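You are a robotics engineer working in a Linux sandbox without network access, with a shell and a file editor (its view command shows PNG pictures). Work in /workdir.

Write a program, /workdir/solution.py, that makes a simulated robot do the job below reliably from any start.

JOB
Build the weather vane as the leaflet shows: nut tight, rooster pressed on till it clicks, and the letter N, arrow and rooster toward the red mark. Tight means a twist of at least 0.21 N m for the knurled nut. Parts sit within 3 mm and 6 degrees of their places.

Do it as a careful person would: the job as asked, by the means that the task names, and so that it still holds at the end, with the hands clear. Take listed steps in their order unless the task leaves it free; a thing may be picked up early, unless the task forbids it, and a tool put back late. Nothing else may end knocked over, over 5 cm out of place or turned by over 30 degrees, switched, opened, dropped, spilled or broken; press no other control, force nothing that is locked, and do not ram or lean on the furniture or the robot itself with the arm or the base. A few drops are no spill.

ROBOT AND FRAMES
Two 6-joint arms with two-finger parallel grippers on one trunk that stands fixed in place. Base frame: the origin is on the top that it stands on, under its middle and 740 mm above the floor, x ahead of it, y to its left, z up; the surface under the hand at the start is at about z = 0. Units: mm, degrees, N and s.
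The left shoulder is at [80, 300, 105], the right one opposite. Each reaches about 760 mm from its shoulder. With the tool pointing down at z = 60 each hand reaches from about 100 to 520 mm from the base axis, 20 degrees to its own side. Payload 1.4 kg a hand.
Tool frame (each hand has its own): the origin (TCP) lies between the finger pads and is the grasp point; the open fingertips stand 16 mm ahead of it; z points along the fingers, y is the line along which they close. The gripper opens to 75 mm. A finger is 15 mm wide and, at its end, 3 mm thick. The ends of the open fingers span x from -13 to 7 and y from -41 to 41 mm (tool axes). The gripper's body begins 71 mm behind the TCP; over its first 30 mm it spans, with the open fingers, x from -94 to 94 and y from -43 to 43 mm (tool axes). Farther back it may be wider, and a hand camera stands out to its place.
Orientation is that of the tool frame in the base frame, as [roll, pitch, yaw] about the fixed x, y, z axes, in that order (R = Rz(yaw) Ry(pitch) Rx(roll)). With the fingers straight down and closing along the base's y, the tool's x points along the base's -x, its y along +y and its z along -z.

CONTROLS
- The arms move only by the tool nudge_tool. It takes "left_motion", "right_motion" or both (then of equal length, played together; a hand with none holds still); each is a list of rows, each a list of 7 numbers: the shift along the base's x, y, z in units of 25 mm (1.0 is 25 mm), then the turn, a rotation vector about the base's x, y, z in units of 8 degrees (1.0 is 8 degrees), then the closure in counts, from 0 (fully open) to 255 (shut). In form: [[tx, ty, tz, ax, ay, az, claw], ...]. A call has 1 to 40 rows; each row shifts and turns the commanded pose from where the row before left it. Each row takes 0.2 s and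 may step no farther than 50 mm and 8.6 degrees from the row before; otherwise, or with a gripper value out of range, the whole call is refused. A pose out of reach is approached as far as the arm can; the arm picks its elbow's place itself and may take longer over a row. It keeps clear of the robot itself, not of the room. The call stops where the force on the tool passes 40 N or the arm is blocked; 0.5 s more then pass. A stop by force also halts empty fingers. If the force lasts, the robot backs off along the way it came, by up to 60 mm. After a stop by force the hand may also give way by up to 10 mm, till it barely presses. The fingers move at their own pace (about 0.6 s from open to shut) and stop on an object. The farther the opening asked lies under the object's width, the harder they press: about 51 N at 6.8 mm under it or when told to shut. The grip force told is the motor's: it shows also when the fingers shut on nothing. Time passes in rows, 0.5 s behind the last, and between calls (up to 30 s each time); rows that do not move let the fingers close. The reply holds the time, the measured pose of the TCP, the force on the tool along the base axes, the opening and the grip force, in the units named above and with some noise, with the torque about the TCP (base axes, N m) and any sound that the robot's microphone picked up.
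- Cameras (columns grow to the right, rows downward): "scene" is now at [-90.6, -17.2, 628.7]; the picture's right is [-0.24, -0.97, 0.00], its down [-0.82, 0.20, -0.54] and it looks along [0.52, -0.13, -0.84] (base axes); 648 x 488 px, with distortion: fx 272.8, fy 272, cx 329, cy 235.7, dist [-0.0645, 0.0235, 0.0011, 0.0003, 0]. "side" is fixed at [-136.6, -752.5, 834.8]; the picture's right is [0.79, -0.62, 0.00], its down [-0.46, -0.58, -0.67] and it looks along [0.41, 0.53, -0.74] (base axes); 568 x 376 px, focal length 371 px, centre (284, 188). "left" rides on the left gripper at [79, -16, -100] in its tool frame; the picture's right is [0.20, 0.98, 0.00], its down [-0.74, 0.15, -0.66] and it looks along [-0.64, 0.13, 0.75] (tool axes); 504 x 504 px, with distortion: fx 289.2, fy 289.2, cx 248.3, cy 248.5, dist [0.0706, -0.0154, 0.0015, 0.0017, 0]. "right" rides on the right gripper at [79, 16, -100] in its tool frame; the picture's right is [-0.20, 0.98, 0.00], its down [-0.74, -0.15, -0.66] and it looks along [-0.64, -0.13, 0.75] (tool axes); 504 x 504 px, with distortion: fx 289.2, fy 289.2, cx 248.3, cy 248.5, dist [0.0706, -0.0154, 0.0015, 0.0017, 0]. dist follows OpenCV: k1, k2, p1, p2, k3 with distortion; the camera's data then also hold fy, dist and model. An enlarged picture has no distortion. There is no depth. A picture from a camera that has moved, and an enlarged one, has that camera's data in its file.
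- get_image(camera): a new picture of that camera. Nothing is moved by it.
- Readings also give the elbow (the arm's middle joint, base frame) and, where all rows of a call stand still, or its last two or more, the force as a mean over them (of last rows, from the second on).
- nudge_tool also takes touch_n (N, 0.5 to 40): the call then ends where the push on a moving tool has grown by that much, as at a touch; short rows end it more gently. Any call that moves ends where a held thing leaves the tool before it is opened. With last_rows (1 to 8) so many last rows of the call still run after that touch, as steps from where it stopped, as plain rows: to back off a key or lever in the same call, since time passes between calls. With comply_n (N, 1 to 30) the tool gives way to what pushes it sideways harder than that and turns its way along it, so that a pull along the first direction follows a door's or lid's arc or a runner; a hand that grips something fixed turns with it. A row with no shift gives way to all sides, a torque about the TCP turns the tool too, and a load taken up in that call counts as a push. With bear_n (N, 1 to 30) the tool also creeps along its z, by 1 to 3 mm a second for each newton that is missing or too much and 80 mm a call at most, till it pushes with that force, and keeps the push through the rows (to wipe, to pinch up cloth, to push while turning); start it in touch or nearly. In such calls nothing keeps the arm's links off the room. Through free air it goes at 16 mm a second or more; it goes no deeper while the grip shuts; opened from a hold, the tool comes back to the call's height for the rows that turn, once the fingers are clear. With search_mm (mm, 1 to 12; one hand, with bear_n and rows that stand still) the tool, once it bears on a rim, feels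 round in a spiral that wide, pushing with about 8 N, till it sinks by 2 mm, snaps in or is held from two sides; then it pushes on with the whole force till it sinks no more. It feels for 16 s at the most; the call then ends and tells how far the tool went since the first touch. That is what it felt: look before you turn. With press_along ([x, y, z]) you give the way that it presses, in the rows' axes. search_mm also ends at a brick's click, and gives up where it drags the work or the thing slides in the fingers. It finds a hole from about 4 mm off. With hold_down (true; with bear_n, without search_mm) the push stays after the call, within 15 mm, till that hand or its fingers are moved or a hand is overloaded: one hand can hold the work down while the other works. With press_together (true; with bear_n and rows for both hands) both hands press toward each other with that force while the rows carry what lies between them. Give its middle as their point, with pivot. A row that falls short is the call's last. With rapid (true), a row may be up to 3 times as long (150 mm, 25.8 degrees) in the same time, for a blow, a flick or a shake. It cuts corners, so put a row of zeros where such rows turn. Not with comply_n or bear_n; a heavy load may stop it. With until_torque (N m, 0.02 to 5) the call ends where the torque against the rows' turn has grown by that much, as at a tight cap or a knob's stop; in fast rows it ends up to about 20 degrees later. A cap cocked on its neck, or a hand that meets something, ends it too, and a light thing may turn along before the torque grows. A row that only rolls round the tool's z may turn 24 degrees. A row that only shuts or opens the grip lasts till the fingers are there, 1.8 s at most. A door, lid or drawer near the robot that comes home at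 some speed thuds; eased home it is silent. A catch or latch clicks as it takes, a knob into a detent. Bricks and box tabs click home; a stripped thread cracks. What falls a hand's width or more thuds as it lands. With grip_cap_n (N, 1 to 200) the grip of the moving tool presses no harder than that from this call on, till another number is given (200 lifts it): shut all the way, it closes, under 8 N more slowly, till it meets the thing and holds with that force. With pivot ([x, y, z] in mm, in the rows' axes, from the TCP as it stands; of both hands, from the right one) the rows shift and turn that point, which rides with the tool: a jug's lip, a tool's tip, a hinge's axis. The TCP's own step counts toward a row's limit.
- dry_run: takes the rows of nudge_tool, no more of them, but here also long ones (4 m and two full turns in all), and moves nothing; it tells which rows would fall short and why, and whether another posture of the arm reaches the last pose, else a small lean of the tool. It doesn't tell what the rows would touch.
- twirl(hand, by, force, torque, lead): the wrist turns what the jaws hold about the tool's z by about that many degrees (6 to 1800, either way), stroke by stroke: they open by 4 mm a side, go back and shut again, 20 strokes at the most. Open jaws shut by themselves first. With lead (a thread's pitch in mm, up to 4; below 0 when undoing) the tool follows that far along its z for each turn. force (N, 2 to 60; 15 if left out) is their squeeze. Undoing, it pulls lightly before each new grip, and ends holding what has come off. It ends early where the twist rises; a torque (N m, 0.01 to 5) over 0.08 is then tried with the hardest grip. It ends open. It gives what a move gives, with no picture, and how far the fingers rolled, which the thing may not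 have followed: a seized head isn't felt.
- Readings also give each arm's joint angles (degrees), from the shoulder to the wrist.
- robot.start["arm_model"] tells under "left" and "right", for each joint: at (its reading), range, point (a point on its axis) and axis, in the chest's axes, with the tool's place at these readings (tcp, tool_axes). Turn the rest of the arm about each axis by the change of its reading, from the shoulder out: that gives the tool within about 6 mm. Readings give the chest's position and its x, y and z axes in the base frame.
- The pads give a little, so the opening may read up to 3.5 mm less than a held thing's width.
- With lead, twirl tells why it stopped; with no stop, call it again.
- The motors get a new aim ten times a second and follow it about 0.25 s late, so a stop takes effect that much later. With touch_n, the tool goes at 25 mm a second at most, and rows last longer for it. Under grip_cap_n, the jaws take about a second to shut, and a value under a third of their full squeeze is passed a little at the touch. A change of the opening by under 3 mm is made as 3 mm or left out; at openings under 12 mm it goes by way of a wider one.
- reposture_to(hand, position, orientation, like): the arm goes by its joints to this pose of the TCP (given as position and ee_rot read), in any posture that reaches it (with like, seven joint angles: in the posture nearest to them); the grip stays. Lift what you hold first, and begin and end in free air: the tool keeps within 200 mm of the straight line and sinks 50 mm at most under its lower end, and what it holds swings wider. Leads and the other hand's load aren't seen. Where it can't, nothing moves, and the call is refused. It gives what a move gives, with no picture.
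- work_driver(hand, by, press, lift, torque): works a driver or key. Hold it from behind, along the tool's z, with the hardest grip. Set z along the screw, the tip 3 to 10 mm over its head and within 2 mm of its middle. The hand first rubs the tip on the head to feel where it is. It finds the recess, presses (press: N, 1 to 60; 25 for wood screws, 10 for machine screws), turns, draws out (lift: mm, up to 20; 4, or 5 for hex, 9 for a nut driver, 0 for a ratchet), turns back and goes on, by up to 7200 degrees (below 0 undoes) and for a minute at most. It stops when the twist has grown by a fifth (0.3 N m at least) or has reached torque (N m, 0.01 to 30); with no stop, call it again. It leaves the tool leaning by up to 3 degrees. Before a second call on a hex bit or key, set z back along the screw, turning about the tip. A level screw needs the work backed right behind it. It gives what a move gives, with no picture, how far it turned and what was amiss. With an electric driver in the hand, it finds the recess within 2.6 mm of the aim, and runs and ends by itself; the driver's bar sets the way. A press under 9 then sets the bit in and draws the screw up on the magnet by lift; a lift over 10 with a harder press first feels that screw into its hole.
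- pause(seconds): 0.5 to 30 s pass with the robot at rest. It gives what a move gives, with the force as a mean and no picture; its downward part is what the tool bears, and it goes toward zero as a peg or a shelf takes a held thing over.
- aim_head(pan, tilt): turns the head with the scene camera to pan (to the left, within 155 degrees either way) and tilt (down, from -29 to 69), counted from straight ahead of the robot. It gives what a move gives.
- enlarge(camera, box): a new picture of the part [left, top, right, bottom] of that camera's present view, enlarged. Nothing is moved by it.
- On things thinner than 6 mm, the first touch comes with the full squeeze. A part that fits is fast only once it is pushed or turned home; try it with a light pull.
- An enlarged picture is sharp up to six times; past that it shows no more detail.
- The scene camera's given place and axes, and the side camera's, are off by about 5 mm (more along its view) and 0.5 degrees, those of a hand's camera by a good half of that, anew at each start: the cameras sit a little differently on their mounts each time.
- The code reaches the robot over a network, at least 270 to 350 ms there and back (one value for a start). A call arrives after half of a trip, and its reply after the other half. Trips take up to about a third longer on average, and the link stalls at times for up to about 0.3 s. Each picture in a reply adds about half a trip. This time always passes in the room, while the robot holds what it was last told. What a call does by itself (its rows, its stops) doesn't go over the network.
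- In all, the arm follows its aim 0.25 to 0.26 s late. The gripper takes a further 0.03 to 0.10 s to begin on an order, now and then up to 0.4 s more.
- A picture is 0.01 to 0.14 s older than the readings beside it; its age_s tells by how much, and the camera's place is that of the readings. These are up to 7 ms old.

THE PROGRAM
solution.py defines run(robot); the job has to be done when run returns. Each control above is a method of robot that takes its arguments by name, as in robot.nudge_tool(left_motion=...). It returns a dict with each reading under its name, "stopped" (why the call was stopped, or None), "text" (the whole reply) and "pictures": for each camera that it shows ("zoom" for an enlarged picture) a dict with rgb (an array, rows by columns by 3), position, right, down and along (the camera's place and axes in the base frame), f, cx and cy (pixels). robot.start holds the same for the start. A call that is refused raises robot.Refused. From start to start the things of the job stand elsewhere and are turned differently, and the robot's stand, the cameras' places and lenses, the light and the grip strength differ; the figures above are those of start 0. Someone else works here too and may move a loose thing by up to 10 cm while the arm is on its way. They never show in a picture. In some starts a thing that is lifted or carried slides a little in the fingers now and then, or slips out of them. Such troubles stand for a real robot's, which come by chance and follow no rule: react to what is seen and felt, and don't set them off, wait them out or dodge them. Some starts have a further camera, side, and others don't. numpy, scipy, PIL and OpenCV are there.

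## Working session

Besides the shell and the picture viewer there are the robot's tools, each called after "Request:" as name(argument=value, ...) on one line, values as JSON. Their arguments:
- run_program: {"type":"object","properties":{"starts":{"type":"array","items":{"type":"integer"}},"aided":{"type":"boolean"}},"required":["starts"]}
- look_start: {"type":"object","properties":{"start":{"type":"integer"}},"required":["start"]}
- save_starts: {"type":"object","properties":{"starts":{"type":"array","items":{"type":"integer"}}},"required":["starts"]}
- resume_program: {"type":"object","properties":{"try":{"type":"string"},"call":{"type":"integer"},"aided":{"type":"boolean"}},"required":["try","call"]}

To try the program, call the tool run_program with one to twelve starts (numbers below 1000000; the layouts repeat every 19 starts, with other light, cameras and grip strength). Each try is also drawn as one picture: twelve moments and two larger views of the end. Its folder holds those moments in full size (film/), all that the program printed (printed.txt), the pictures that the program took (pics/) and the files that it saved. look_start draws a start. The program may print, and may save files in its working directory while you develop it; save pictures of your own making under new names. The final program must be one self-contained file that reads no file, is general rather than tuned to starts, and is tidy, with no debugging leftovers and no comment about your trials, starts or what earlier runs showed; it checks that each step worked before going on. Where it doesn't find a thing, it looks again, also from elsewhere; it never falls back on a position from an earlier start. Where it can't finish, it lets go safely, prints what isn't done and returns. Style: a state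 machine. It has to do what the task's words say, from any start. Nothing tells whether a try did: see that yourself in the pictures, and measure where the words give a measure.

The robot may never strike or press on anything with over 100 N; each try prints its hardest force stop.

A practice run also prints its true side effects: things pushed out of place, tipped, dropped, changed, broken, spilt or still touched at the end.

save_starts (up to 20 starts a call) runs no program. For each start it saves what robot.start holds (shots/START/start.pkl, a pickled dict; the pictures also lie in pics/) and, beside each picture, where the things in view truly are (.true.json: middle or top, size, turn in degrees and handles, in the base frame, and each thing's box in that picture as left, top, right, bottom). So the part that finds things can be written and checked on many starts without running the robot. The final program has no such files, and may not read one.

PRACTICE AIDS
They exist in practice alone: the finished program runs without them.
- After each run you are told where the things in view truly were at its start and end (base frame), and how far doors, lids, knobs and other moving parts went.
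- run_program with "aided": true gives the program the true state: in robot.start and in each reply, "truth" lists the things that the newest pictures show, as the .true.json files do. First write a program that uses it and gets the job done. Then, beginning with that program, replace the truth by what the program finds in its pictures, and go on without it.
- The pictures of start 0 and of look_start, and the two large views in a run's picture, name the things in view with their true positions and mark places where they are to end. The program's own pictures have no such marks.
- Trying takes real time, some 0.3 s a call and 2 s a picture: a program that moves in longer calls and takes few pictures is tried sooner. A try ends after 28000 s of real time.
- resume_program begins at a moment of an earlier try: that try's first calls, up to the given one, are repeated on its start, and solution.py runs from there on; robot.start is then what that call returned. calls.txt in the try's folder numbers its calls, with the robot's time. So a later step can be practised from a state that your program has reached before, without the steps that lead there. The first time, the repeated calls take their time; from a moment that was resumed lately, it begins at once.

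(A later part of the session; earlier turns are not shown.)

Request:
run_program(starts=[171,172,174,175,176,177,178,181,184,186,189,191])

```text
start 171: the program ran to its end; ended at 757 s after 367 calls; force stops 0; side effects: none; picture: runs/054_start171/film.png
truly, at the start (base frame, mm): vane mast middle [314.0, 95.0, 115.0], turned -99.0 degrees; spacer sleeve middle [161.0, 5.0, 13.0], turned 146.0 degrees; large copper ball middle [164.0, -115.0, 25.0], turned 89.0 degrees; compass cross middle [379.0, -433.0, 12.0], turned -101.0 degrees; north letter middle [242.0, 217.0, 41.0], turned -99.0 degrees; east letter middle [224.0, 99.0, 41.0], turned -99.0 degrees; south letter middle [251.0, 276.0, 41.0], turned -99.0 degrees; west letter middle [233.0, 158.0, 41.0], turned -99.0 degrees; small copper ball middle [157.0, -261.0, 16.0], turned 141.0 degrees; vane arrow middle [534.0, 23.0, 23.0], turned 82.0 degrees; knurled nut middle [52.0, -500.0, 7.0], turned 145.0 degrees; copper rooster middle [335.0, 232.0, 70.0], turned -99.0 degrees; arrow stand middle [450.0, 170.0, 16.0], turned -90.0 degrees; letter holder middle [282.0, 181.0, 22.0], turned -99.0 degrees; weather vane leaflet middle [632.0, -455.0, 133.0], turned -96.0 degrees; porch watering can middle [690.0, 300.0, 151.0], turned -85.0 degrees
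truly, at the end (base frame, mm): vane mast middle [340.0, -100.0, 128.0], turned -180.0 degrees; spacer sleeve middle [341.0, -100.0, 74.0], turned 144.0 degrees; large copper ball middle [341.0, -100.0, 111.0], turned 104.0 degrees; compass cross middle [340.0, -100.0, 148.0], turned -90.0 degrees; north letter middle [242.0, 217.0, 41.0], turned -99.0 degrees; east letter middle [224.0, 99.0, 41.0], turned -99.0 degrees; south letter middle [251.0, 277.0, 41.0], turned -99.0 degrees; west letter middle [233.0, 158.0, 41.0], turned -99.0 degrees; small copper ball middle [340.0, -100.0, 176.0], turned -141.0 degrees; vane arrow middle [534.0, 23.0, 23.0], turned 82.0 degrees; knurled nut middle [340.0, -100.0, 207.0], turned 133.0 degrees; copper rooster middle [335.0, 233.0, 70.0], turned -99.0 degrees; letter holder middle [282.0, 181.0, 22.0], turned -99.0 degrees; weather vane leaflet middle [632.0, -455.0, 133.0], turned -96.0 degrees
nut height 136.0
tighten: the nut does not come tight
nut height 143.3
base -90.0 calls 367 real 1451

start 172: the program ran to its end; ended at 648 s after 273 calls; force stops 0; side effects: none; picture: runs/054_start172/film.png
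truly, at the start (base frame, mm): vane mast middle [368.0, 27.0, 115.0], turned -89.0 degrees; spacer sleeve middle [454.0, -526.0, 13.0], turned 82.0 degrees; large copper ball middle [286.0, -545.0, 25.0], turned -94.0 degrees; compass cross middle [388.0, -345.0, 12.0], turned 13.0 degrees; north letter middle [276.0, 136.0, 41.0], turned -89.0 degrees; east letter middle [278.0, 16.0, 41.0], turned -89.0 degrees; south letter middle [276.0, 196.0, 41.0], turned -89.0 degrees; west letter middle [277.0, 76.0, 41.0], turned -89.0 degrees; small copper ball middle [175.0, -184.0, 16.0], turned -115.0 degrees; vane arrow middle [174.0, 195.0, 23.0], turned -77.0 degrees; knurled nut middle [165.0, -302.0, 7.0], turned -73.0 degrees; copper rooster middle [366.0, 166.0, 70.0], turned -89.0 degrees; arrow stand middle [450.0, 120.0, 16.0], turned -90.0 degrees; letter holder middle [322.0, 106.0, 22.0], turned -89.0 degrees; weather vane leaflet middle [634.0, -453.0, 133.0], turned -93.0 degrees; porch watering can middle [690.0, 250.0, 151.0], turned -85.0 degrees
truly, at the end (base frame, mm): vane mast middle [340.0, -150.0, 128.0], turned -180.0 degrees; spacer sleeve middle [340.0, -149.0, 74.0], turned 140.0 degrees; large copper ball middle [341.0, -150.0, 111.0], turned -28.0 degrees; compass cross middle [340.0, -150.0, 148.0], turned -1.0 degrees; north letter middle [276.0, 136.0, 41.0], turned -89.0 degrees; east letter middle [278.0, 16.0, 41.0], turned -89.0 degrees; south letter middle [276.0, 196.0, 41.0], turned -89.0 degrees; west letter middle [277.0, 76.0, 41.0], turned -89.0 degrees; small copper ball middle [340.0, -149.0, 176.0], turned -65.0 degrees; vane arrow middle [174.0, 195.0, 23.0], turned -77.0 degrees; knurled nut middle [340.0, -150.0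, 207.0], turned -77.0 degrees; copper rooster middle [366.0, 166.0, 70.0], turned -89.0 degrees; weather vane leaflet middle [634.0, -453.0, 133.0], turned -93.0 degrees
pick: the nut is not where it was
nut height 142.5
base -90.7 calls 273 real 1223

start 174: the program ran to its end; ended at 941 s after 402 calls; force stops 0; side effects: none; picture: runs/054_start174/film.png
truly, at the start (base frame, mm): vane mast middle [279.0, 31.0, 115.0], turned -41.0 degrees; spacer sleeve middle [210.0, -169.0, 13.0], turned -178.0 degrees; large copper ball middle [688.0, -493.0, 25.0], turned -100.0 degrees; compass cross middle [571.0, -286.0, 12.0], turned 120.0 degrees; north letter middle [137.0, 35.0, 41.0], turned -41.0 degrees; east letter middle [228.0, -43.0, 41.0], turned -41.0 degrees; south letter middle [92.0, 74.0, 41.0], turned -41.0 degrees; west letter middle [182.0, -4.0, 41.0], turned -41.0 degrees; small copper ball middle [304.0, -348.0, 16.0], turned -85.0 degrees; vane arrow middle [457.0, 29.0, 23.0], turned -145.0 degrees; knurled nut middle [393.0, -574.0, 7.0], turned 8.0 degrees; copper rooster middle [174.0, 122.0, 70.0], turned -41.0 degrees; porch watering can middle [382.0, 382.0, 151.0], turned -40.0 degrees; arrow stand middle [304.0, 120.0, 16.0], turned -45.0 degrees; letter holder middle [189.0, 49.0, 22.0], turned -41.0 degrees; weather vane leaflet middle [828.0, -169.0, 133.0], turned -38.0 degrees
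truly, at the end (base frame, mm): vane mast middle [417.0, -148.0, 128.0], turned -46.0 degrees; spacer sleeve middle [417.0, -149.0, 74.0], turned 171.0 degrees; large copper ball middle [417.0, -149.0, 111.0], turned -69.0 degrees; compass cross middle [417.0, -148.0, 148.0], turned 133.0 degrees; north letter middle [137.0, 35.0, 41.0], turned -41.0 degrees; east letter middle [228.0, -43.0, 41.0], turned -41.0 degrees; south letter middle [92.0, 74.0, 41.0], turned -41.0 degrees; west letter middle [183.0, -4.0, 41.0], turned -41.0 degrees; small copper ball middle [417.0, -148.0, 176.0], turned -23.0 degrees; vane arrow middle [457.0, 29.0, 23.0], turned -145.0 degrees; knurled nut middle [417.0, -148.0, 207.0], turned -132.0 degrees; copper rooster middle [174.0, 122.0, 70.0], turned -41.0 degrees; porch watering can middle [382.0, 382.0, 151.0], turned -40.0 degrees
carry: the sleeve slipped out of the fingers
nut height 135.2
tighten: the nut does not come tight
nut height 143.0
base -46.1 calls 402 real 1751

start 175: the program ran to its end; ended at 766 s after 367 calls; force stops 0; side effects: none; picture: runs/054_start175/film.png
truly, at the start (base frame, mm): vane mast middle [311.0, -141.0, 115.0], turned -57.0 degrees; spacer sleeve middle [220.0, -764.0, 13.0], turned 177.0 degrees; large copper ball middle [260.0, -405.0, 25.0], turned 5.0 degrees; compass cross middle [370.0, -603.0, 12.0], turned 11.0 degrees; north letter middle [176.0, -97.0, 41.0], turned -57.0 degrees; east letter middle [241.0, -198.0, 41.0], turned -57.0 degrees; south letter middle [144.0, -47.0, 41.0], turned -57.0 degrees; west letter middle [209.0, -147.0, 41.0], turned -57.0 degrees; small copper ball middle [107.0, -512.0, 16.0], turned -86.0 degrees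; vane arrow middle [508.0, -182.0, 23.0], turned -115.0 degrees; knurled nut middle [330.0, -807.0, 7.0], turned -126.0 degrees; copper rooster middle [236.0, -24.0, 70.0], turned -57.0 degrees; arrow stand middle [441.0, -51.0, 16.0], turned -78.0 degrees; letter holder middle [230.0, -98.0, 22.0], turned -57.0 degrees; porch watering can middle [740.0, 100.0, 151.0], turned -85.0 degrees; weather vane leaflet middle [718.0, -591.0, 133.0], turned -86.0 degrees
truly, at the end (base frame, mm): vane mast middle [390.0, -300.0, 128.0], turned -90.0 degrees; spacer sleeve middle [390.0, -300.0, 74.0], turned -101.0 degrees; large copper ball middle [390.0, -300.0, 111.0], turned 76.0 degrees; compass cross middle [390.0, -300.0, 148.0], turned 90.0 degrees; north letter middle [176.0, -97.0, 41.0], turned -57.0 degrees; east letter middle [241.0, -198.0, 41.0], turned -57.0 degrees; south letter middle [144.0, -47.0, 41.0], turned -57.0 degrees; west letter middle [209.0, -147.0, 41.0], turned -57.0 degrees; small copper ball middle [391.0, -300.0, 176.0], turned 18.0 degrees; vane arrow middle [508.0, -182.0, 23.0], turned -115.0 degrees; knurled nut middle [390.0, -300.0, 207.0], turned 46.0 degrees; copper rooster middle [236.0, -24.0, 70.0], turned -57.0 degrees
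pick: the nut has moved
nut height 134.8
tighten: the nut does not come tight
nut height 143.4
base -89.6 calls 367 real 1469

start 176: the program ran to its end; ended at 424 s after 190 calls; force stops 0; side effects: none; picture: runs/054_start176/film.png
truly, at the start (base frame, mm): vane mast middle [331.0, -62.0, 115.0], turned -98.0 degrees; spacer sleeve middle [227.0, -223.0, 13.0], turned -88.0 degrees; large copper ball middle [186.0, -587.0, 25.0], turned 31.0 degrees; compass cross middle [360.0, -498.0, 12.0], turned 100.0 degrees; north letter middle [258.0, 60.0, 41.0], turned -98.0 degrees; east letter middle [240.0, -59.0, 41.0], turned -98.0 degrees; south letter middle [266.0, 119.0, 41.0], turned -98.0 degrees; west letter middle [249.0, 1.0, 41.0], turned -98.0 degrees; small copper ball middle [275.0, -680.0, 16.0], turned -79.0 degrees; vane arrow middle [535.0, 59.0, 23.0], turned -91.0 degrees; knurled nut middle [43.0, -445.0, 7.0], turned -15.0 degrees; copper rooster middle [351.0, 76.0, 70.0], turned -98.0 degrees; arrow stand middle [450.0, 20.0, 16.0], turned -90.0 degrees; weather vane leaflet middle [668.0, -461.0, 133.0], turned -86.0 degrees; letter holder middle [298.0, 24.0, 22.0], turned -98.0 degrees; porch watering can middle [690.0, 150.0, 151.0], turned -85.0 degrees
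truly, at the end (base frame, mm): vane mast middle [340.0, -250.0, 128.0], turned 180.0 degrees; spacer sleeve middle [227.0, -223.0, 13.0], turned -88.0 degrees; large copper ball middle [186.0, -587.0, 25.0], turned 31.0 degrees; compass cross middle [360.0, -498.0, 12.0], turned 100.0 degrees; north letter middle [258.0, 60.0, 41.0], turned -98.0 degrees; east letter middle [240.0, -59.0, 41.0], turned -98.0 degrees; south letter middle [266.0, 119.0, 41.0], turned -98.0 degrees; west letter middle [249.0, 1.0, 41.0], turned -98.0 degrees; small copper ball middle [275.0, -680.0, 16.0], turned -79.0 degrees; vane arrow middle [535.0, 59.0, 23.0], turned -91.0 degrees; knurled nut middle [340.0, -250.0, 207.0], turned 91.0 degrees; copper rooster middle [351.0, 76.0, 70.0], turned -98.0 degrees
pick: the nut is not where it was
nut height 141.7
base -90.2 calls 190 real 754

start 177: the program ran to its end; ended at 769 s after 396 calls; force stops 0; side effects: none; picture: runs/054_start177/film.png
truly, at the start (base frame, mm): vane mast middle [327.0, 29.0, 115.0], turned -73.0 degrees; spacer sleeve middle [181.0, -587.0, 13.0], turned -16.0 degrees; large copper ball middle [127.0, -672.0, 25.0], turned 161.0 degrees; compass cross middle [345.0, -443.0, 12.0], turned 166.0 degrees; north letter middle [209.0, 109.0, 41.0], turned -73.0 degrees; east letter middle [244.0, -6.0, 41.0], turned -73.0 degrees; south letter middle [192.0, 166.0, 41.0], turned -73.0 degrees; west letter middle [226.0, 52.0, 41.0], turned -73.0 degrees; small copper ball middle [274.0, -151.0, 16.0], turned 102.0 degrees; vane arrow middle [584.0, 95.0, 23.0], turned -81.0 degrees; knurled nut middle [262.0, -287.0, 7.0], turned 178.0 degrees; copper rooster middle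 [287.0, 163.0, 70.0], turned -73.0 degrees; letter holder middle [261.0, 93.0, 22.0], turned -73.0 degrees; arrow stand middle [500.0, 70.0, 16.0], turned -90.0 degrees; weather vane leaflet middle [629.0, -530.0, 133.0], turned -100.0 degrees; porch watering can middle [740.0, 200.0, 151.0], turned -85.0 degrees
truly, at the end (base frame, mm): vane mast middle [390.0, -200.0, 128.0], turned -90.0 degrees; spacer sleeve middle [390.0, -199.0, 74.0], turned 90.0 degrees; large copper ball middle [391.0, -200.0, 111.0], turned -102.0 degrees; compass cross middle [390.0, -200.0, 148.0], turned -180.0 degrees; north letter middle [209.0, 109.0, 41.0], turned -73.0 degrees; east letter middle [244.0, -6.0, 41.0], turned -73.0 degrees; south letter middle [192.0, 166.0, 41.0], turned -73.0 degrees; west letter middle [227.0, 52.0, 41.0], turned -73.0 degrees; small copper ball middle [390.0, -200.0, 176.0], turned 146.0 degrees; vane arrow middle [584.0, 95.0, 23.0], turned -81.0 degrees; knurled nut middle [390.0, -200.0, 207.0], turned 28.0 degrees; copper rooster middle [287.0, 163.0, 70.0], turned -73.0 degrees; weather vane leaflet middle [629.0, -530.0, 133.0], turned -100.0 degrees
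nut height 136.4
tighten: the nut does not come tight
nut height 142.8
base -90.3 calls 396 real 1458

start 178: the program ran to its end; ended at 646 s after 267 calls; force stops 0; side effects: none; picture: runs/054_start178/film.png
truly, at the start (base frame, mm): vane mast middle [268.0, 372.0, 115.0], turned -101.0 degrees; spacer sleeve middle [247.0, 175.0, 13.0], turned 52.0 degrees; large copper ball middle [140.0, 139.0, 25.0], turned -111.0 degrees; compass cross middle [361.0, -42.0, 12.0], turned -90.0 degrees; north letter middle [200.0, 497.0, 41.0], turned -101.0 degrees; east letter middle [178.0, 379.0, 41.0], turned -101.0 degrees; south letter middle [211.0, 556.0, 41.0], turned -101.0 degrees; west letter middle [189.0, 438.0, 41.0], turned -101.0 degrees; small copper ball middle [241.0, 97.0, 16.0], turned 46.0 degrees; vane arrow middle [490.0, 387.0, 23.0], turned -80.0 degrees; knurled nut middle [191.0, -235.0, 7.0], turned 118.0 degrees; copper rooster middle [294.0, 509.0, 70.0], turned -101.0 degrees; letter holder middle [239.0, 459.0, 22.0], turned -101.0 degrees; weather vane leaflet middle [606.0, -110.0, 133.0], turned -93.0 degrees; arrow stand middle [424.0, 503.0, 16.0], turned -71.0 degrees
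truly, at the end (base frame, mm): vane mast middle [390.0, 200.0, 128.0], turned -90.0 degrees; spacer sleeve middle [391.0, 200.0, 74.0], turned 109.0 degrees; large copper ball middle [390.0, 200.0, 111.0], turned -115.0 degrees; compass cross middle [390.0, 200.0, 148.0], turned -2.0 degrees; north letter middle [200.0, 497.0, 41.0], turned -101.0 degrees; east letter middle [178.0, 379.0, 41.0], turned -101.0 degrees; south letter middle [211.0, 556.0, 41.0], turned -101.0 degrees; west letter middle [189.0, 438.0, 41.0], turned -101.0 degrees; small copper ball middle [390.0, 200.0, 176.0], turned 89.0 degrees; vane arrow middle [490.0, 387.0, 23.0], turned -80.0 degrees; knurled nut middle [390.0, 200.0, 207.0], turned 174.0 degrees; copper rooster middle [294.0, 509.0, 70.0], turned -101.0 degrees; letter holder middle [239.0, 460.0, 22.0], turned -101.0 degrees; arrow stand middle [424.0, 503.0, 16.0], turned -71.0 degrees
pick: the cross is not where it was
pick: the nut is not where it was
nut height 143.1
base -89.5 calls 267 real 1269

start 181: the program ran to its end; ended at 728 s after 383 calls; force stops 0; side effects: none; picture: runs/054_start181/film.png
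truly, at the start (base frame, mm): vane mast middle [392.0, 77.0, 115.0], turned -86.0 degrees; spacer sleeve middle [239.0, -69.0, 13.0], turned 88.0 degrees; large copper ball middle [498.0, -200.0, 25.0], turned 162.0 degrees; compass cross middle [292.0, -429.0, 12.0], turned -57.0 degrees; north letter middle [294.0, 180.0, 41.0], turned -86.0 degrees; east letter middle [303.0, 60.0, 41.0], turned -86.0 degrees; south letter middle [289.0, 240.0, 41.0], turned -86.0 degrees; west letter middle [299.0, 120.0, 41.0], turned -86.0 degrees; small copper ball middle [540.0, -286.0, 16.0], turned -19.0 degrees; vane arrow middle [517.0, 5.0, 23.0], turned 65.0 degrees; knurled nut middle [386.0, -255.0, 7.0], turned 118.0 degrees; copper rooster middle [382.0, 216.0, 70.0], turned -86.0 degrees; letter holder middle [341.0, 154.0, 22.0], turned -86.0 degrees; arrow stand middle [500.0, 170.0, 16.0], turned -90.0 degrees; weather vane leaflet middle [718.0, -416.0, 133.0], turned -88.0 degrees; porch watering can middle [740.0, 300.0, 151.0], turned -85.0 degrees
truly, at the end (base frame, mm): vane mast middle [390.0, -100.0, 128.0], turned -90.0 degrees; spacer sleeve middle [390.0, -99.0, 74.0], turned 44.0 degrees; large copper ball middle [391.0, -100.0, 111.0], turned 142.0 degrees; compass cross middle [390.0, -100.0, 148.0], turned -1.0 degrees; north letter middle [294.0, 180.0, 41.0], turned -86.0 degrees; east letter middle [303.0, 60.0, 41.0], turned -86.0 degrees; south letter middle [290.0, 240.0, 41.0], turned -86.0 degrees; west letter middle [299.0, 120.0, 41.0], turned -86.0 degrees; small copper ball middle [391.0, -99.0, 176.0], turned 10.0 degrees; vane arrow middle [517.0, 5.0, 23.0], turned 65.0 degrees; knurled nut middle [390.0, -100.0, 207.0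], turned 80.0 degrees; copper rooster middle [382.0, 216.0, 70.0], turned -86.0 degrees; letter holder middle [341.0, 154.0, 22.0], turned -86.0 degrees
pick: the nut is not where it was
nut height 142.7
base -89.9 calls 383 real 1449

start 184: the program ran to its end; ended at 810 s after 412 calls; force stops 0; side effects: none; picture: runs/054_start184/film.png
truly, at the start (base frame, mm): vane mast middle [388.0, 126.0, 115.0], turned -81.0 degrees; spacer sleeve middle [307.0, -465.0, 13.0], turned -149.0 degrees; large copper ball middle [433.0, -286.0, 25.0], turned -65.0 degrees; compass cross middle [183.0, -98.0, 12.0], turned -19.0 degrees; north letter middle [282.0, 220.0, 41.0], turned -81.0 degrees; east letter middle [301.0, 102.0, 41.0], turned -81.0 degrees; south letter middle [272.0, 279.0, 41.0], turned -81.0 degrees; west letter middle [291.0, 161.0, 41.0], turned -81.0 degrees; small copper ball middle [251.0, -287.0, 16.0], turned 75.0 degrees; vane arrow middle [506.0, -12.0, 23.0], turned 103.0 degrees; knurled nut middle [399.0, -424.0, 7.0], turned -104.0 degrees; copper rooster middle [366.0, 263.0, 70.0], turned -81.0 degrees; letter holder middle [331.0, 198.0, 22.0], turned -81.0 degrees; arrow stand middle [500.0, 170.0, 16.0], turned -90.0 degrees; weather vane leaflet middle [669.0, -374.0, 133.0], turned -85.0 degrees; porch watering can middle [740.0, 300.0, 151.0], turned -85.0 degrees
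truly, at the end (base frame, mm): vane mast middle [390.0, -100.0, 128.0], turned -90.0 degrees; spacer sleeve middle [390.0, -100.0, 74.0], turned -81.0 degrees; large copper ball middle [390.0, -100.0, 111.0], turned -27.0 degrees; compass cross middle [391.0, -100.0, 148.0], turned 0.0 degrees; north letter middle [282.0, 220.0, 41.0], turned -81.0 degrees; east letter middle [301.0, 102.0, 41.0], turned -81.0 degrees; south letter middle [272.0, 279.0, 41.0], turned -81.0 degrees; west letter middle [291.0, 161.0, 41.0], turned -81.0 degrees; small copper ball middle [390.0, -100.0, 176.0], turned 136.0 degrees; vane arrow middle [506.0, -12.0, 23.0], turned 103.0 degrees; knurled nut middle [390.0, -100.0, 207.0], turned 96.0 degrees; copper rooster middle [366.0, 263.0, 70.0], turned -81.0 degrees; letter holder middle [331.0, 198.0, 22.0], turned -81.0 degrees
nut height 135.9
tighten: the nut does not come tight
nut height 143.5
base -89.2 calls 412 real 1541

start 186: the program ran to its end; ended at 680 s after 304 calls; force stops 0; side effects: none; picture: runs/054_start186/film.png
truly, at the start (base frame, mm): vane mast middle [397.0, 248.0, 115.0], turned -72.0 degrees; spacer sleeve middle [343.0, 101.0, 13.0], turned -144.0 degrees; large copper ball middle [242.0, -236.0, 25.0], turned 110.0 degrees; compass cross middle [428.0, -298.0, 12.0], turned 137.0 degrees; north letter middle [277.0, 325.0, 41.0], turned -72.0 degrees; east letter middle [314.0, 211.0, 41.0], turned -72.0 degrees; south letter middle [259.0, 382.0, 41.0], turned -72.0 degrees; west letter middle [296.0, 268.0, 41.0], turned -72.0 degrees; small copper ball middle [268.0, -25.0, 16.0], turned -177.0 degrees; vane arrow middle [567.0, 174.0, 23.0], turned -66.0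 degrees; knurled nut middle [133.0, -211.0, 7.0], turned -100.0 degrees; copper rooster middle [354.0, 381.0, 70.0], turned -72.0 degrees; letter holder middle [329.0, 310.0, 22.0], turned -72.0 degrees; arrow stand middle [519.0, 223.0, 16.0], turned -85.0 degrees; weather vane leaflet middle [699.0, -235.0, 133.0], turned -91.0 degrees; porch watering can middle [740.0, 400.0, 151.0], turned -85.0 degrees
truly, at the end (base frame, mm): vane mast middle [390.0, 0.0, 128.0], turned -90.0 degrees; spacer sleeve middle [391.0, 0.0, 74.0], turned 158.0 degrees; large copper ball middle [390.0, 0.0, 111.0], turned 133.0 degrees; compass cross middle [390.0, 0.0, 148.0], turned 180.0 degrees; north letter middle [277.0, 325.0, 41.0], turned -72.0 degrees; east letter middle [314.0, 211.0, 41.0], turned -72.0 degrees; south letter middle [259.0, 382.0, 41.0], turned -72.0 degrees; west letter middle [296.0, 268.0, 41.0], turned -72.0 degrees; small copper ball middle [391.0, 0.0, 176.0], turned -175.0 degrees; vane arrow middle [567.0, 174.0, 23.0], turned -66.0 degrees; knurled nut middle [390.0, 0.0, 207.0], turned -95.0 degrees; copper rooster middle [354.0, 381.0, 70.0], turned -72.0 degrees; letter holder middle [329.0, 310.0, 22.0], turned -72.0 degrees
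nut height 142.5
base -89.8 calls 304 real 1361

start 189: the program ran to its end; ended at 698 s after 323 calls; force stops 0; side effects: none; picture: runs/054_start189/film.png
truly, at the start (base frame, mm): vane mast middle [273.0, 5.0, 115.0], turned -117.0 degrees; spacer sleeve middle [529.0, -118.0, 13.0], turned -41.0 degrees; large copper ball middle [282.0, -243.0, 25.0], turned 118.0 degrees; compass cross middle [457.0, -420.0, 12.0], turned 110.0 degrees; north letter middle [242.0, 144.0, 41.0], turned -117.0 degrees; east letter middle [188.0, 37.0, 41.0], turned -117.0 degrees; south letter middle [269.0, 197.0, 41.0], turned -117.0 degrees; west letter middle [215.0, 91.0, 41.0], turned -117.0 degrees; small copper ball middle [137.0, -525.0, 16.0], turned -39.0 degrees; vane arrow middle [588.0, 49.0, 23.0], turned -96.0 degrees; knurled nut middle [98.0, -460.0, 7.0], turned 101.0 degrees; copper rooster middle [336.0, 129.0, 70.0], turned -117.0 degrees; letter holder middle [269.0, 97.0, 22.0], turned -117.0 degrees; arrow stand middle [500.0, 70.0, 16.0], turned -90.0 degrees; weather vane leaflet middle [707.0, -441.0, 133.0], turned -92.0 degrees; porch watering can middle [740.0, 200.0, 151.0], turned -85.0 degrees
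truly, at the end (base frame, mm): vane mast middle [390.0, -200.0, 128.0], turned -180.0 degrees; spacer sleeve middle [390.0, -200.0, 74.0], turned -13.0 degrees; large copper ball middle [391.0, -200.0, 111.0], turned 159.0 degrees; compass cross middle [390.0, -200.0, 148.0], turned 90.0 degrees; north letter middle [242.0, 144.0, 41.0], turned -117.0 degrees; east letter middle [188.0, 37.0, 41.0], turned -117.0 degrees; south letter middle [269.0, 198.0, 41.0], turned -117.0 degrees; west letter middle [215.0, 91.0, 41.0], turned -117.0 degrees; small copper ball middle [390.0, -200.0, 176.0], turned -78.0 degrees; vane arrow middle [588.0, 49.0, 23.0], turned -96.0 degrees; knurled nut middle [390.0, -200.0, 199.0], turned 4.0 degrees; copper rooster middle [336.0, 129.0, 70.0], turned -117.0 degrees
carry: the small ball slipped out of the fingers
nut height 141.9
base -89.7 calls 323 real 1370

start 191: the program ran to its end; ended at 445 s after 187 calls; force stops 0; side effects: none; picture: runs/054_start191/film.png
truly, at the start (base frame, mm): vane mast middle [368.0, 27.0, 115.0], turned -89.0 degrees; spacer sleeve middle [454.0, -526.0, 13.0], turned 82.0 degrees; large copper ball middle [286.0, -545.0, 25.0], turned -94.0 degrees; compass cross middle [388.0, -345.0, 12.0], turned 13.0 degrees; north letter middle [276.0, 136.0, 41.0], turned -89.0 degrees; east letter middle [278.0, 16.0, 41.0], turned -89.0 degrees; south letter middle [276.0, 196.0, 41.0], turned -89.0 degrees; west letter middle [277.0, 76.0, 41.0], turned -89.0 degrees; small copper ball middle [175.0, -184.0, 16.0], turned -115.0 degrees; vane arrow middle [174.0, 195.0, 23.0], turned -77.0 degrees; knurled nut middle [165.0, -302.0, 7.0], turned -73.0 degrees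; copper rooster middle [366.0, 166.0, 70.0], turned -89.0 degrees; arrow stand middle [450.0, 120.0, 16.0], turned -90.0 degrees; letter holder middle [322.0, 106.0, 22.0], turned -89.0 degrees; weather vane leaflet middle [634.0, -453.0, 133.0], turned -93.0 degrees; porch watering can middle [690.0, 250.0, 151.0], turned -85.0 degrees
truly, at the end (base frame, mm): vane mast middle [340.0, -150.0, 128.0], turned -180.0 degrees; spacer sleeve middle [454.0, -526.0, 13.0], turned 82.0 degrees; large copper ball middle [286.0, -545.0, 25.0], turned -94.0 degrees; compass cross middle [388.0, -345.0, 12.0], turned 13.0 degrees; north letter middle [276.0, 136.0, 41.0], turned -89.0 degrees; east letter middle [278.0, 16.0, 41.0], turned -89.0 degrees; south letter middle [276.0, 196.0, 41.0], turned -89.0 degrees; west letter middle [277.0, 76.0, 41.0], turned -89.0 degrees; small copper ball middle [175.0, -184.0, 16.0], turned -115.0 degrees; vane arrow middle [174.0, 195.0, 23.0], turned -77.0 degrees; knurled nut middle [340.0, -150.0, 207.0], turned 127.0 degrees; copper rooster middle [366.0, 166.0, 70.0], turned -89.0 degrees; weather vane leaflet middle [634.0, -453.0, 133.0], turned -93.0 degrees
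pick: the nut is not where it was
nut height 141.8
base -90.3 calls 187 real 814
```

```bash
cd /workdir; for s in 172 176 181 186 189 191 175; do echo "--- $s"; sed -n '/TEST fake/,$p' runs/054_start$s/log.txt | grep "^PLAN\|^TEST\|^!!\|^HUNT sure\|^SEAT nut\|== put_down\|touch_n" | cut -c1-135 | sed 's/skew [A-Za-z0-9]*//'; done
```

```text
--- 172
TEST fake flip 1
PLAN nut right tilt 150 w 30.7 cost 5.0 turn 0  -> None aloft [188. -34. 202.]
!! TROUBLE pick nut call 205 Trouble('the nut is not where it was')
HUNT sure True [ 158.4 -306.4 0.1] up [-0.01 0.01 1. ] low -0.1
PLAN nut right tilt -30 w 30.7 cost 3.3 turn 270  -> None rest [ 320. -350. 0.]
PLAN nut right tilt -28 w 30.7 cost 1.0 turn 270  -> None rest [ 320. -350. 0.]
#232 t541.1 r n4 d[-0. -0.1 -8. -0. -0. -0. ] c255 {'touch_n': 15} -> p[328.0, -348.5, 22.7] F[0.6, -2.2, 4.9] M[0.0, 0.06, 0.04] gap30
SEAT nut [ -0.23 1.95 0.03 -0.02 0.02 -90.03] mast 0.7 cross -1.2
TEST forget [ 319.8 -348. 0. ] [0. 0. 1.]
HUNT sure True [ 320.3 -347.6 0.1] up [-0.01 0. 1. ] low -0.1
PLAN nut right tilt 34 w 30.7 cost 0.1 turn 120  -> mast final [ 338. -157. 197.]
PLAN nut right tilt 33 w 30.7 cost 0.0 turn 120  -> mast final [ 338. -157. 197.]
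#264 t629.6 r n10 d[ 0.8 0.1 -39.6 0. 0.1 -0.1] c255 {'touch_n': 15} -> p[333.8, -153.7, 221.7] F[-0.4, 0.0, 4.6] M[-0.09, 0.1, -0.03] 
SEAT nut [-0.02 0.06 0.51 0.15 -0.23 0. ] mast 0.7 cross -1.1
TEST height 142.5109383168879
--- 176
TEST fake flip 2
PLAN nut right tilt 150 w 30.7 cost 4.6 turn 0  -> None aloft [258. -34. 202.]
!! TROUBLE pick nut call 102 Trouble('the nut is not where it was')
HUNT sure True [ 40.1 -446.4 5.1] up [0.05 0.03 1. ] low 4.2
PLAN nut right tilt -14 w 30.7 cost 2.5 turn 315  -> None rest [ 220. -450. 0.]
PLAN nut right tilt -14 w 30.7 cost 0.0 turn 315  -> None rest [ 220. -450. 0.]
#127 t266.3 r n4 d[ 0. -0.2 -8. -0. 0. -0. ] c255 {'touch_n': 15} -> p[215.0, -457.2, 28.3] F[3.4, -2.8, 8.2] M[-0.03, 0.11, 0.06] gap2
SEAT nut [ 0.81 -1.26 -0.01 0.03 0.04 -44.97] mast -0.8
PLAN nut right tilt 34 w 30.7 cost 0.2 turn 105  -> mast final [ 343. -250. 198.]
PLAN nut right tilt 33 w 30.7 cost 0.0 turn 105  -> mast final [ 342. -251. 198.]
TEST put down
== put_down nut call 145 t306 real581
#149 t325.7 r n20 d[ -0.4 -0.3 -54. -0. 0. -0. ] c255 {'touch_n': 8} -> p[465.3, -252.4, 29.6] F[0.8, -0.8, 5.3] M[-0.03, 0.02, -0.04] 
HUNT sure True [ 469.5 -251.9 0.2] up [-0. -0. 1.] low 0.1
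PLAN nut right tilt 34 w 30.7 cost 2.2 turn 105  -> mast final [ 343. -250. 198.]
PLAN nut right tilt 33 w 30.7 cost 0.0 turn 105  -> mast final [ 343. -251. 198.]
#181 t407.2 r n11 d[ 0. -0.9 -41.8 0.1 0. 0.2] c255 {'touch_n': 15} -> p[332.0, -249.9, 227.4] F[0.0, -0.4, 4.9] M[-0.03, 0.29, 0.0] ga
SEAT nut [-0.21 -0.09 -0.32 -0.08 -0.03 0. ] mast -0.2
TEST height 141.67706752788933
--- 181
TEST fake flip 1
PLAN nut right tilt 154 w 30.7 cost 4.9 turn 0  -> None aloft [ 188. -104. 133.]
!! TROUBLE pick nut call 334 Trouble('the nut is not where it was')
HUNT sure True [ 380.3 -254.7 0.4] up [0. 0.01 1. ] low 0.3
PLAN nut right tilt 34 w 30.7 cost 0.4 turn 120  -> mast final [ 386. -100. 197.]
PLAN nut right tilt 33 w 30.7 cost 0.0 turn 120  -> mast final [ 386. -100. 197.]
#374 t710.2 r n10 d[ 0.4 0.6 -39.7 -0.1 0.1 0. ] c255 {'touch_n': 15} -> p[385.0, -104.0, 219.0] F[0.8, 1.4, 4.3] M[-0.09, 0.05, -0.01]
SEAT nut [ 0. 0.03 0.75 -0.15 0.37 -0.02] mast -0.5 cross -1.6
TEST height 142.7465329225275
--- 186
TEST fake flip 0
PLAN nut left tilt 150 w 30.7 cost 4.3 turn 0  -> None aloft [401. -36. 272.]
== put_down nut call 259 t540 real1134
#262 t567.3 l n20 d[ -0.2 -0.7 -53.5 0. 0. -0. ] c255 {'touch_n': 8} -> p[220.3, 51.0, 24.3] F[0.5, 0.4, -0.9] M[-0.07, 0.0, 0.01] gap2
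HUNT sure True [221.2 49. 0.2] up [0.01 0. 1. ] low 0.1
PLAN nut right tilt 38 w 30.7 cost 0.1 turn 135  -> mast final [393. 2. 198.]
PLAN nut right tilt 38 w 30.7 cost 0.0 turn 135  -> mast final [393. 1. 198.]
#295 t661.4 r n10 d[ -0.2 1.1 -39.7 0. 0. 0.1] c255 {'touch_n': 15} -> p[387.5, -2.2, 223.1] F[1.0, 0.9, 4.5] M[-0.04, 0.06, -0.01] gap
SEAT nut [-0.05 0.1 0.54 -0.01 0.11 -0.02] mast -0.6 cross -0.3
TEST height 142.53752631901617
--- 189
TEST fake flip 0
PLAN nut right tilt -166 w 30.7 cost 5.1 turn 0  -> None aloft [337. -38. 136.]
PLAN nut right tilt -166 w 30.7 cost 0.2 turn 0  -> None aloft [337. -38. 136.]
PLAN nut left tilt 62 w 30.7 cost 0.9 turn 30  -> mast final [ 395. -199. 198.]
PLAN nut left tilt 60 w 30.7 cost 0.0 turn 30  -> mast final [ 394. -198. 198.]
#315 t682.5 l n11 d[ 1.2 -2.2 -40.5 -0. -0. 0. ] c255 {'touch_n': 15} -> p[384.1, -199.4, 227.5] F[1.4, -1.0, -0.6] M[-0.04, -0.02, -0.
SEAT nut [-0.01 -0.05 -0.08 -0.23 -0.05 0.02] mast -0.8 cross -0.6
TEST height 141.9197471541423
--- 191
TEST fake flip 2
PLAN nut right tilt 154 w 30.7 cost 5.2 turn 0  -> None aloft [ 188. -104. 133.]
!! TROUBLE pick nut call 90 Trouble('the nut is not where it was')
HUNT sure True [ 161.9 -300.4 4.2] up [0. 0. 1.] low 4.1
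PLAN nut right tilt -30 w 30.7 cost 3.3 turn 135  -> None rest [ 220. -100. 0.]
PLAN nut right tilt -28 w 30.7 cost 0.2 turn 135  -> None rest [ 220. -100. 0.]
#121 t280.4 r n4 d[-0.1 0.2 -8.1 -0. 0. -0. ] c255 {'touch_n': 15} -> p[214.1, -94.3, 25.6] F[-1.5, 0.6, 4.5] M[0.05, 0.0, 0.0] gap29.9
SEAT nut [ -0.47 0.34 0.01 -0. 0.01 135. ] mast 1.5
PLAN nut right tilt 34 w 30.7 cost 0.2 turn 120  -> mast final [ 340. -146. 197.]
PLAN nut right tilt 34 w 30.7 cost 0.0 turn 120  -> mast final [ 340. -147. 197.]
TEST put down
== put_down nut call 138 t318 real600
#142 t336.7 r n20 d[ -0.7 0.7 -52.2 -0.1 0.1 0. ] c255 {'touch_n': 8} -> p[464.7, -173.4, 22.5] F[-0.9, -0.5, 4.4] M[0.03, 0.1, 0.02] g
HUNT sure True [ 470.1 -174.2 3.7] up [ 0. -0.01 1. ] low 3.6
PLAN nut left tilt 50 w 30.7 cost 1.2 turn 30  -> mast final [ 340. -149. 197.]
PLAN nut left tilt 51 w 30.7 cost 0.0 turn 30  -> mast final [ 340. -150. 197.]
#179 t431.7 l n11 d[ 0.4 -1.6 -39.9 0.1 0.1 -0.1] c255 {'touch_n': 15} -> p[337.8, -135.2, 216.6] F[2.8, -1.6, 2.5] M[0.11, 0.06, 0.01]
SEAT nut [-0.31 -0.07 -0.16 0.47 0.92 -0.05] mast 0.3
TEST height 141.8375388291885
--- 175
TEST fake flip 1
PLAN nut right tilt -138 w 30.7 cost 4.6 turn 0  -> None aloft [409. 31. 137.]
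!! TROUBLE pick nut call 237 Trouble('the nut has moved')
PLAN nut right tilt -138 w 30.7 cost 6.6 turn 0  -> None aloft [409. 31. 137.]
PLAN nut right tilt -138 w 30.7 cost 0.2 turn 0  -> None aloft [409. 31. 137.]
PLAN nut left tilt 82 w 30.7 cost 1.6 turn 30  -> mast final [ 393. -298. 197.]
PLAN nut left tilt 82 w 30.7 cost 0.0 turn 30  -> mast final [ 392. -297. 197.]
#280 t575.8 l n11 d[ 1.2 -3.9 -40. -0. 0. -0. ] c255 {'touch_n': 15} -> p[371.6, -299.1, 252.6] F[-1.4, 3.2, 0.3] M[-0.02, 0.0, -0.04] 
SEAT nut [ 0.26 -0.38 -7.24 2.32 1.52 1.75] mast 0.5 cross -0.1
TEST height 134.75605310994104
PLAN strokes right 50 (142.5, 32.5)
!! TROUBLE tighten nut call 292 Trouble('the nut does not come tight')
PLAN nut right tilt -122 w 30.7 cost 3.2 turn 0  -> None rest [ 220. -357. 15.]
PLAN nut right tilt -122 w 30.7 cost 0.1 turn 0  -> None rest [ 220. -357. 15.]
#311 t643.6 r n4 d[-0.1 -0.1 -8. 0. -0. -0. ] c255 {'touch_n': 15} -> p[223.3, -356.9, 27.7] F[0.3, -0.6, 2.9] M[-0.06, 0.03, 0.02] gap
SEAT nut [ -2.01 -7.79 15.38 -89.97 0.19 -0.19] mast 1.3 cross 0.6
TEST forget [ 218. -357.8 15.4] [0. 1. 0.]
HUNT sure True [ 218.2 -356.9 15.3] up [-0.19 0.98 0.01] low -0.1
PLAN nut right tilt 70 w 30.7 cost 1.0 turn 60  -> mast final [ 388. -299. 198.]
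PLAN nut right tilt 70 w 30.7 cost 0.2 turn 60  -> mast final [ 388. -299. 198.]
#358 t747.9 r n11 d[ 1.4 -0.7 -40.1 -0. 0. -0. ] c255 {'touch_n': 15} -> p[383.3, -294.2, 207.5] F[0.0, -0.3, 3.5] M[0.0, 0.23, 0.02] g
SEAT nut [ 0.07 -0.16 1.4 -0.3 0.08 -0.13] mast 2.6 cross -0.2
TEST height 143.40293546167166
```

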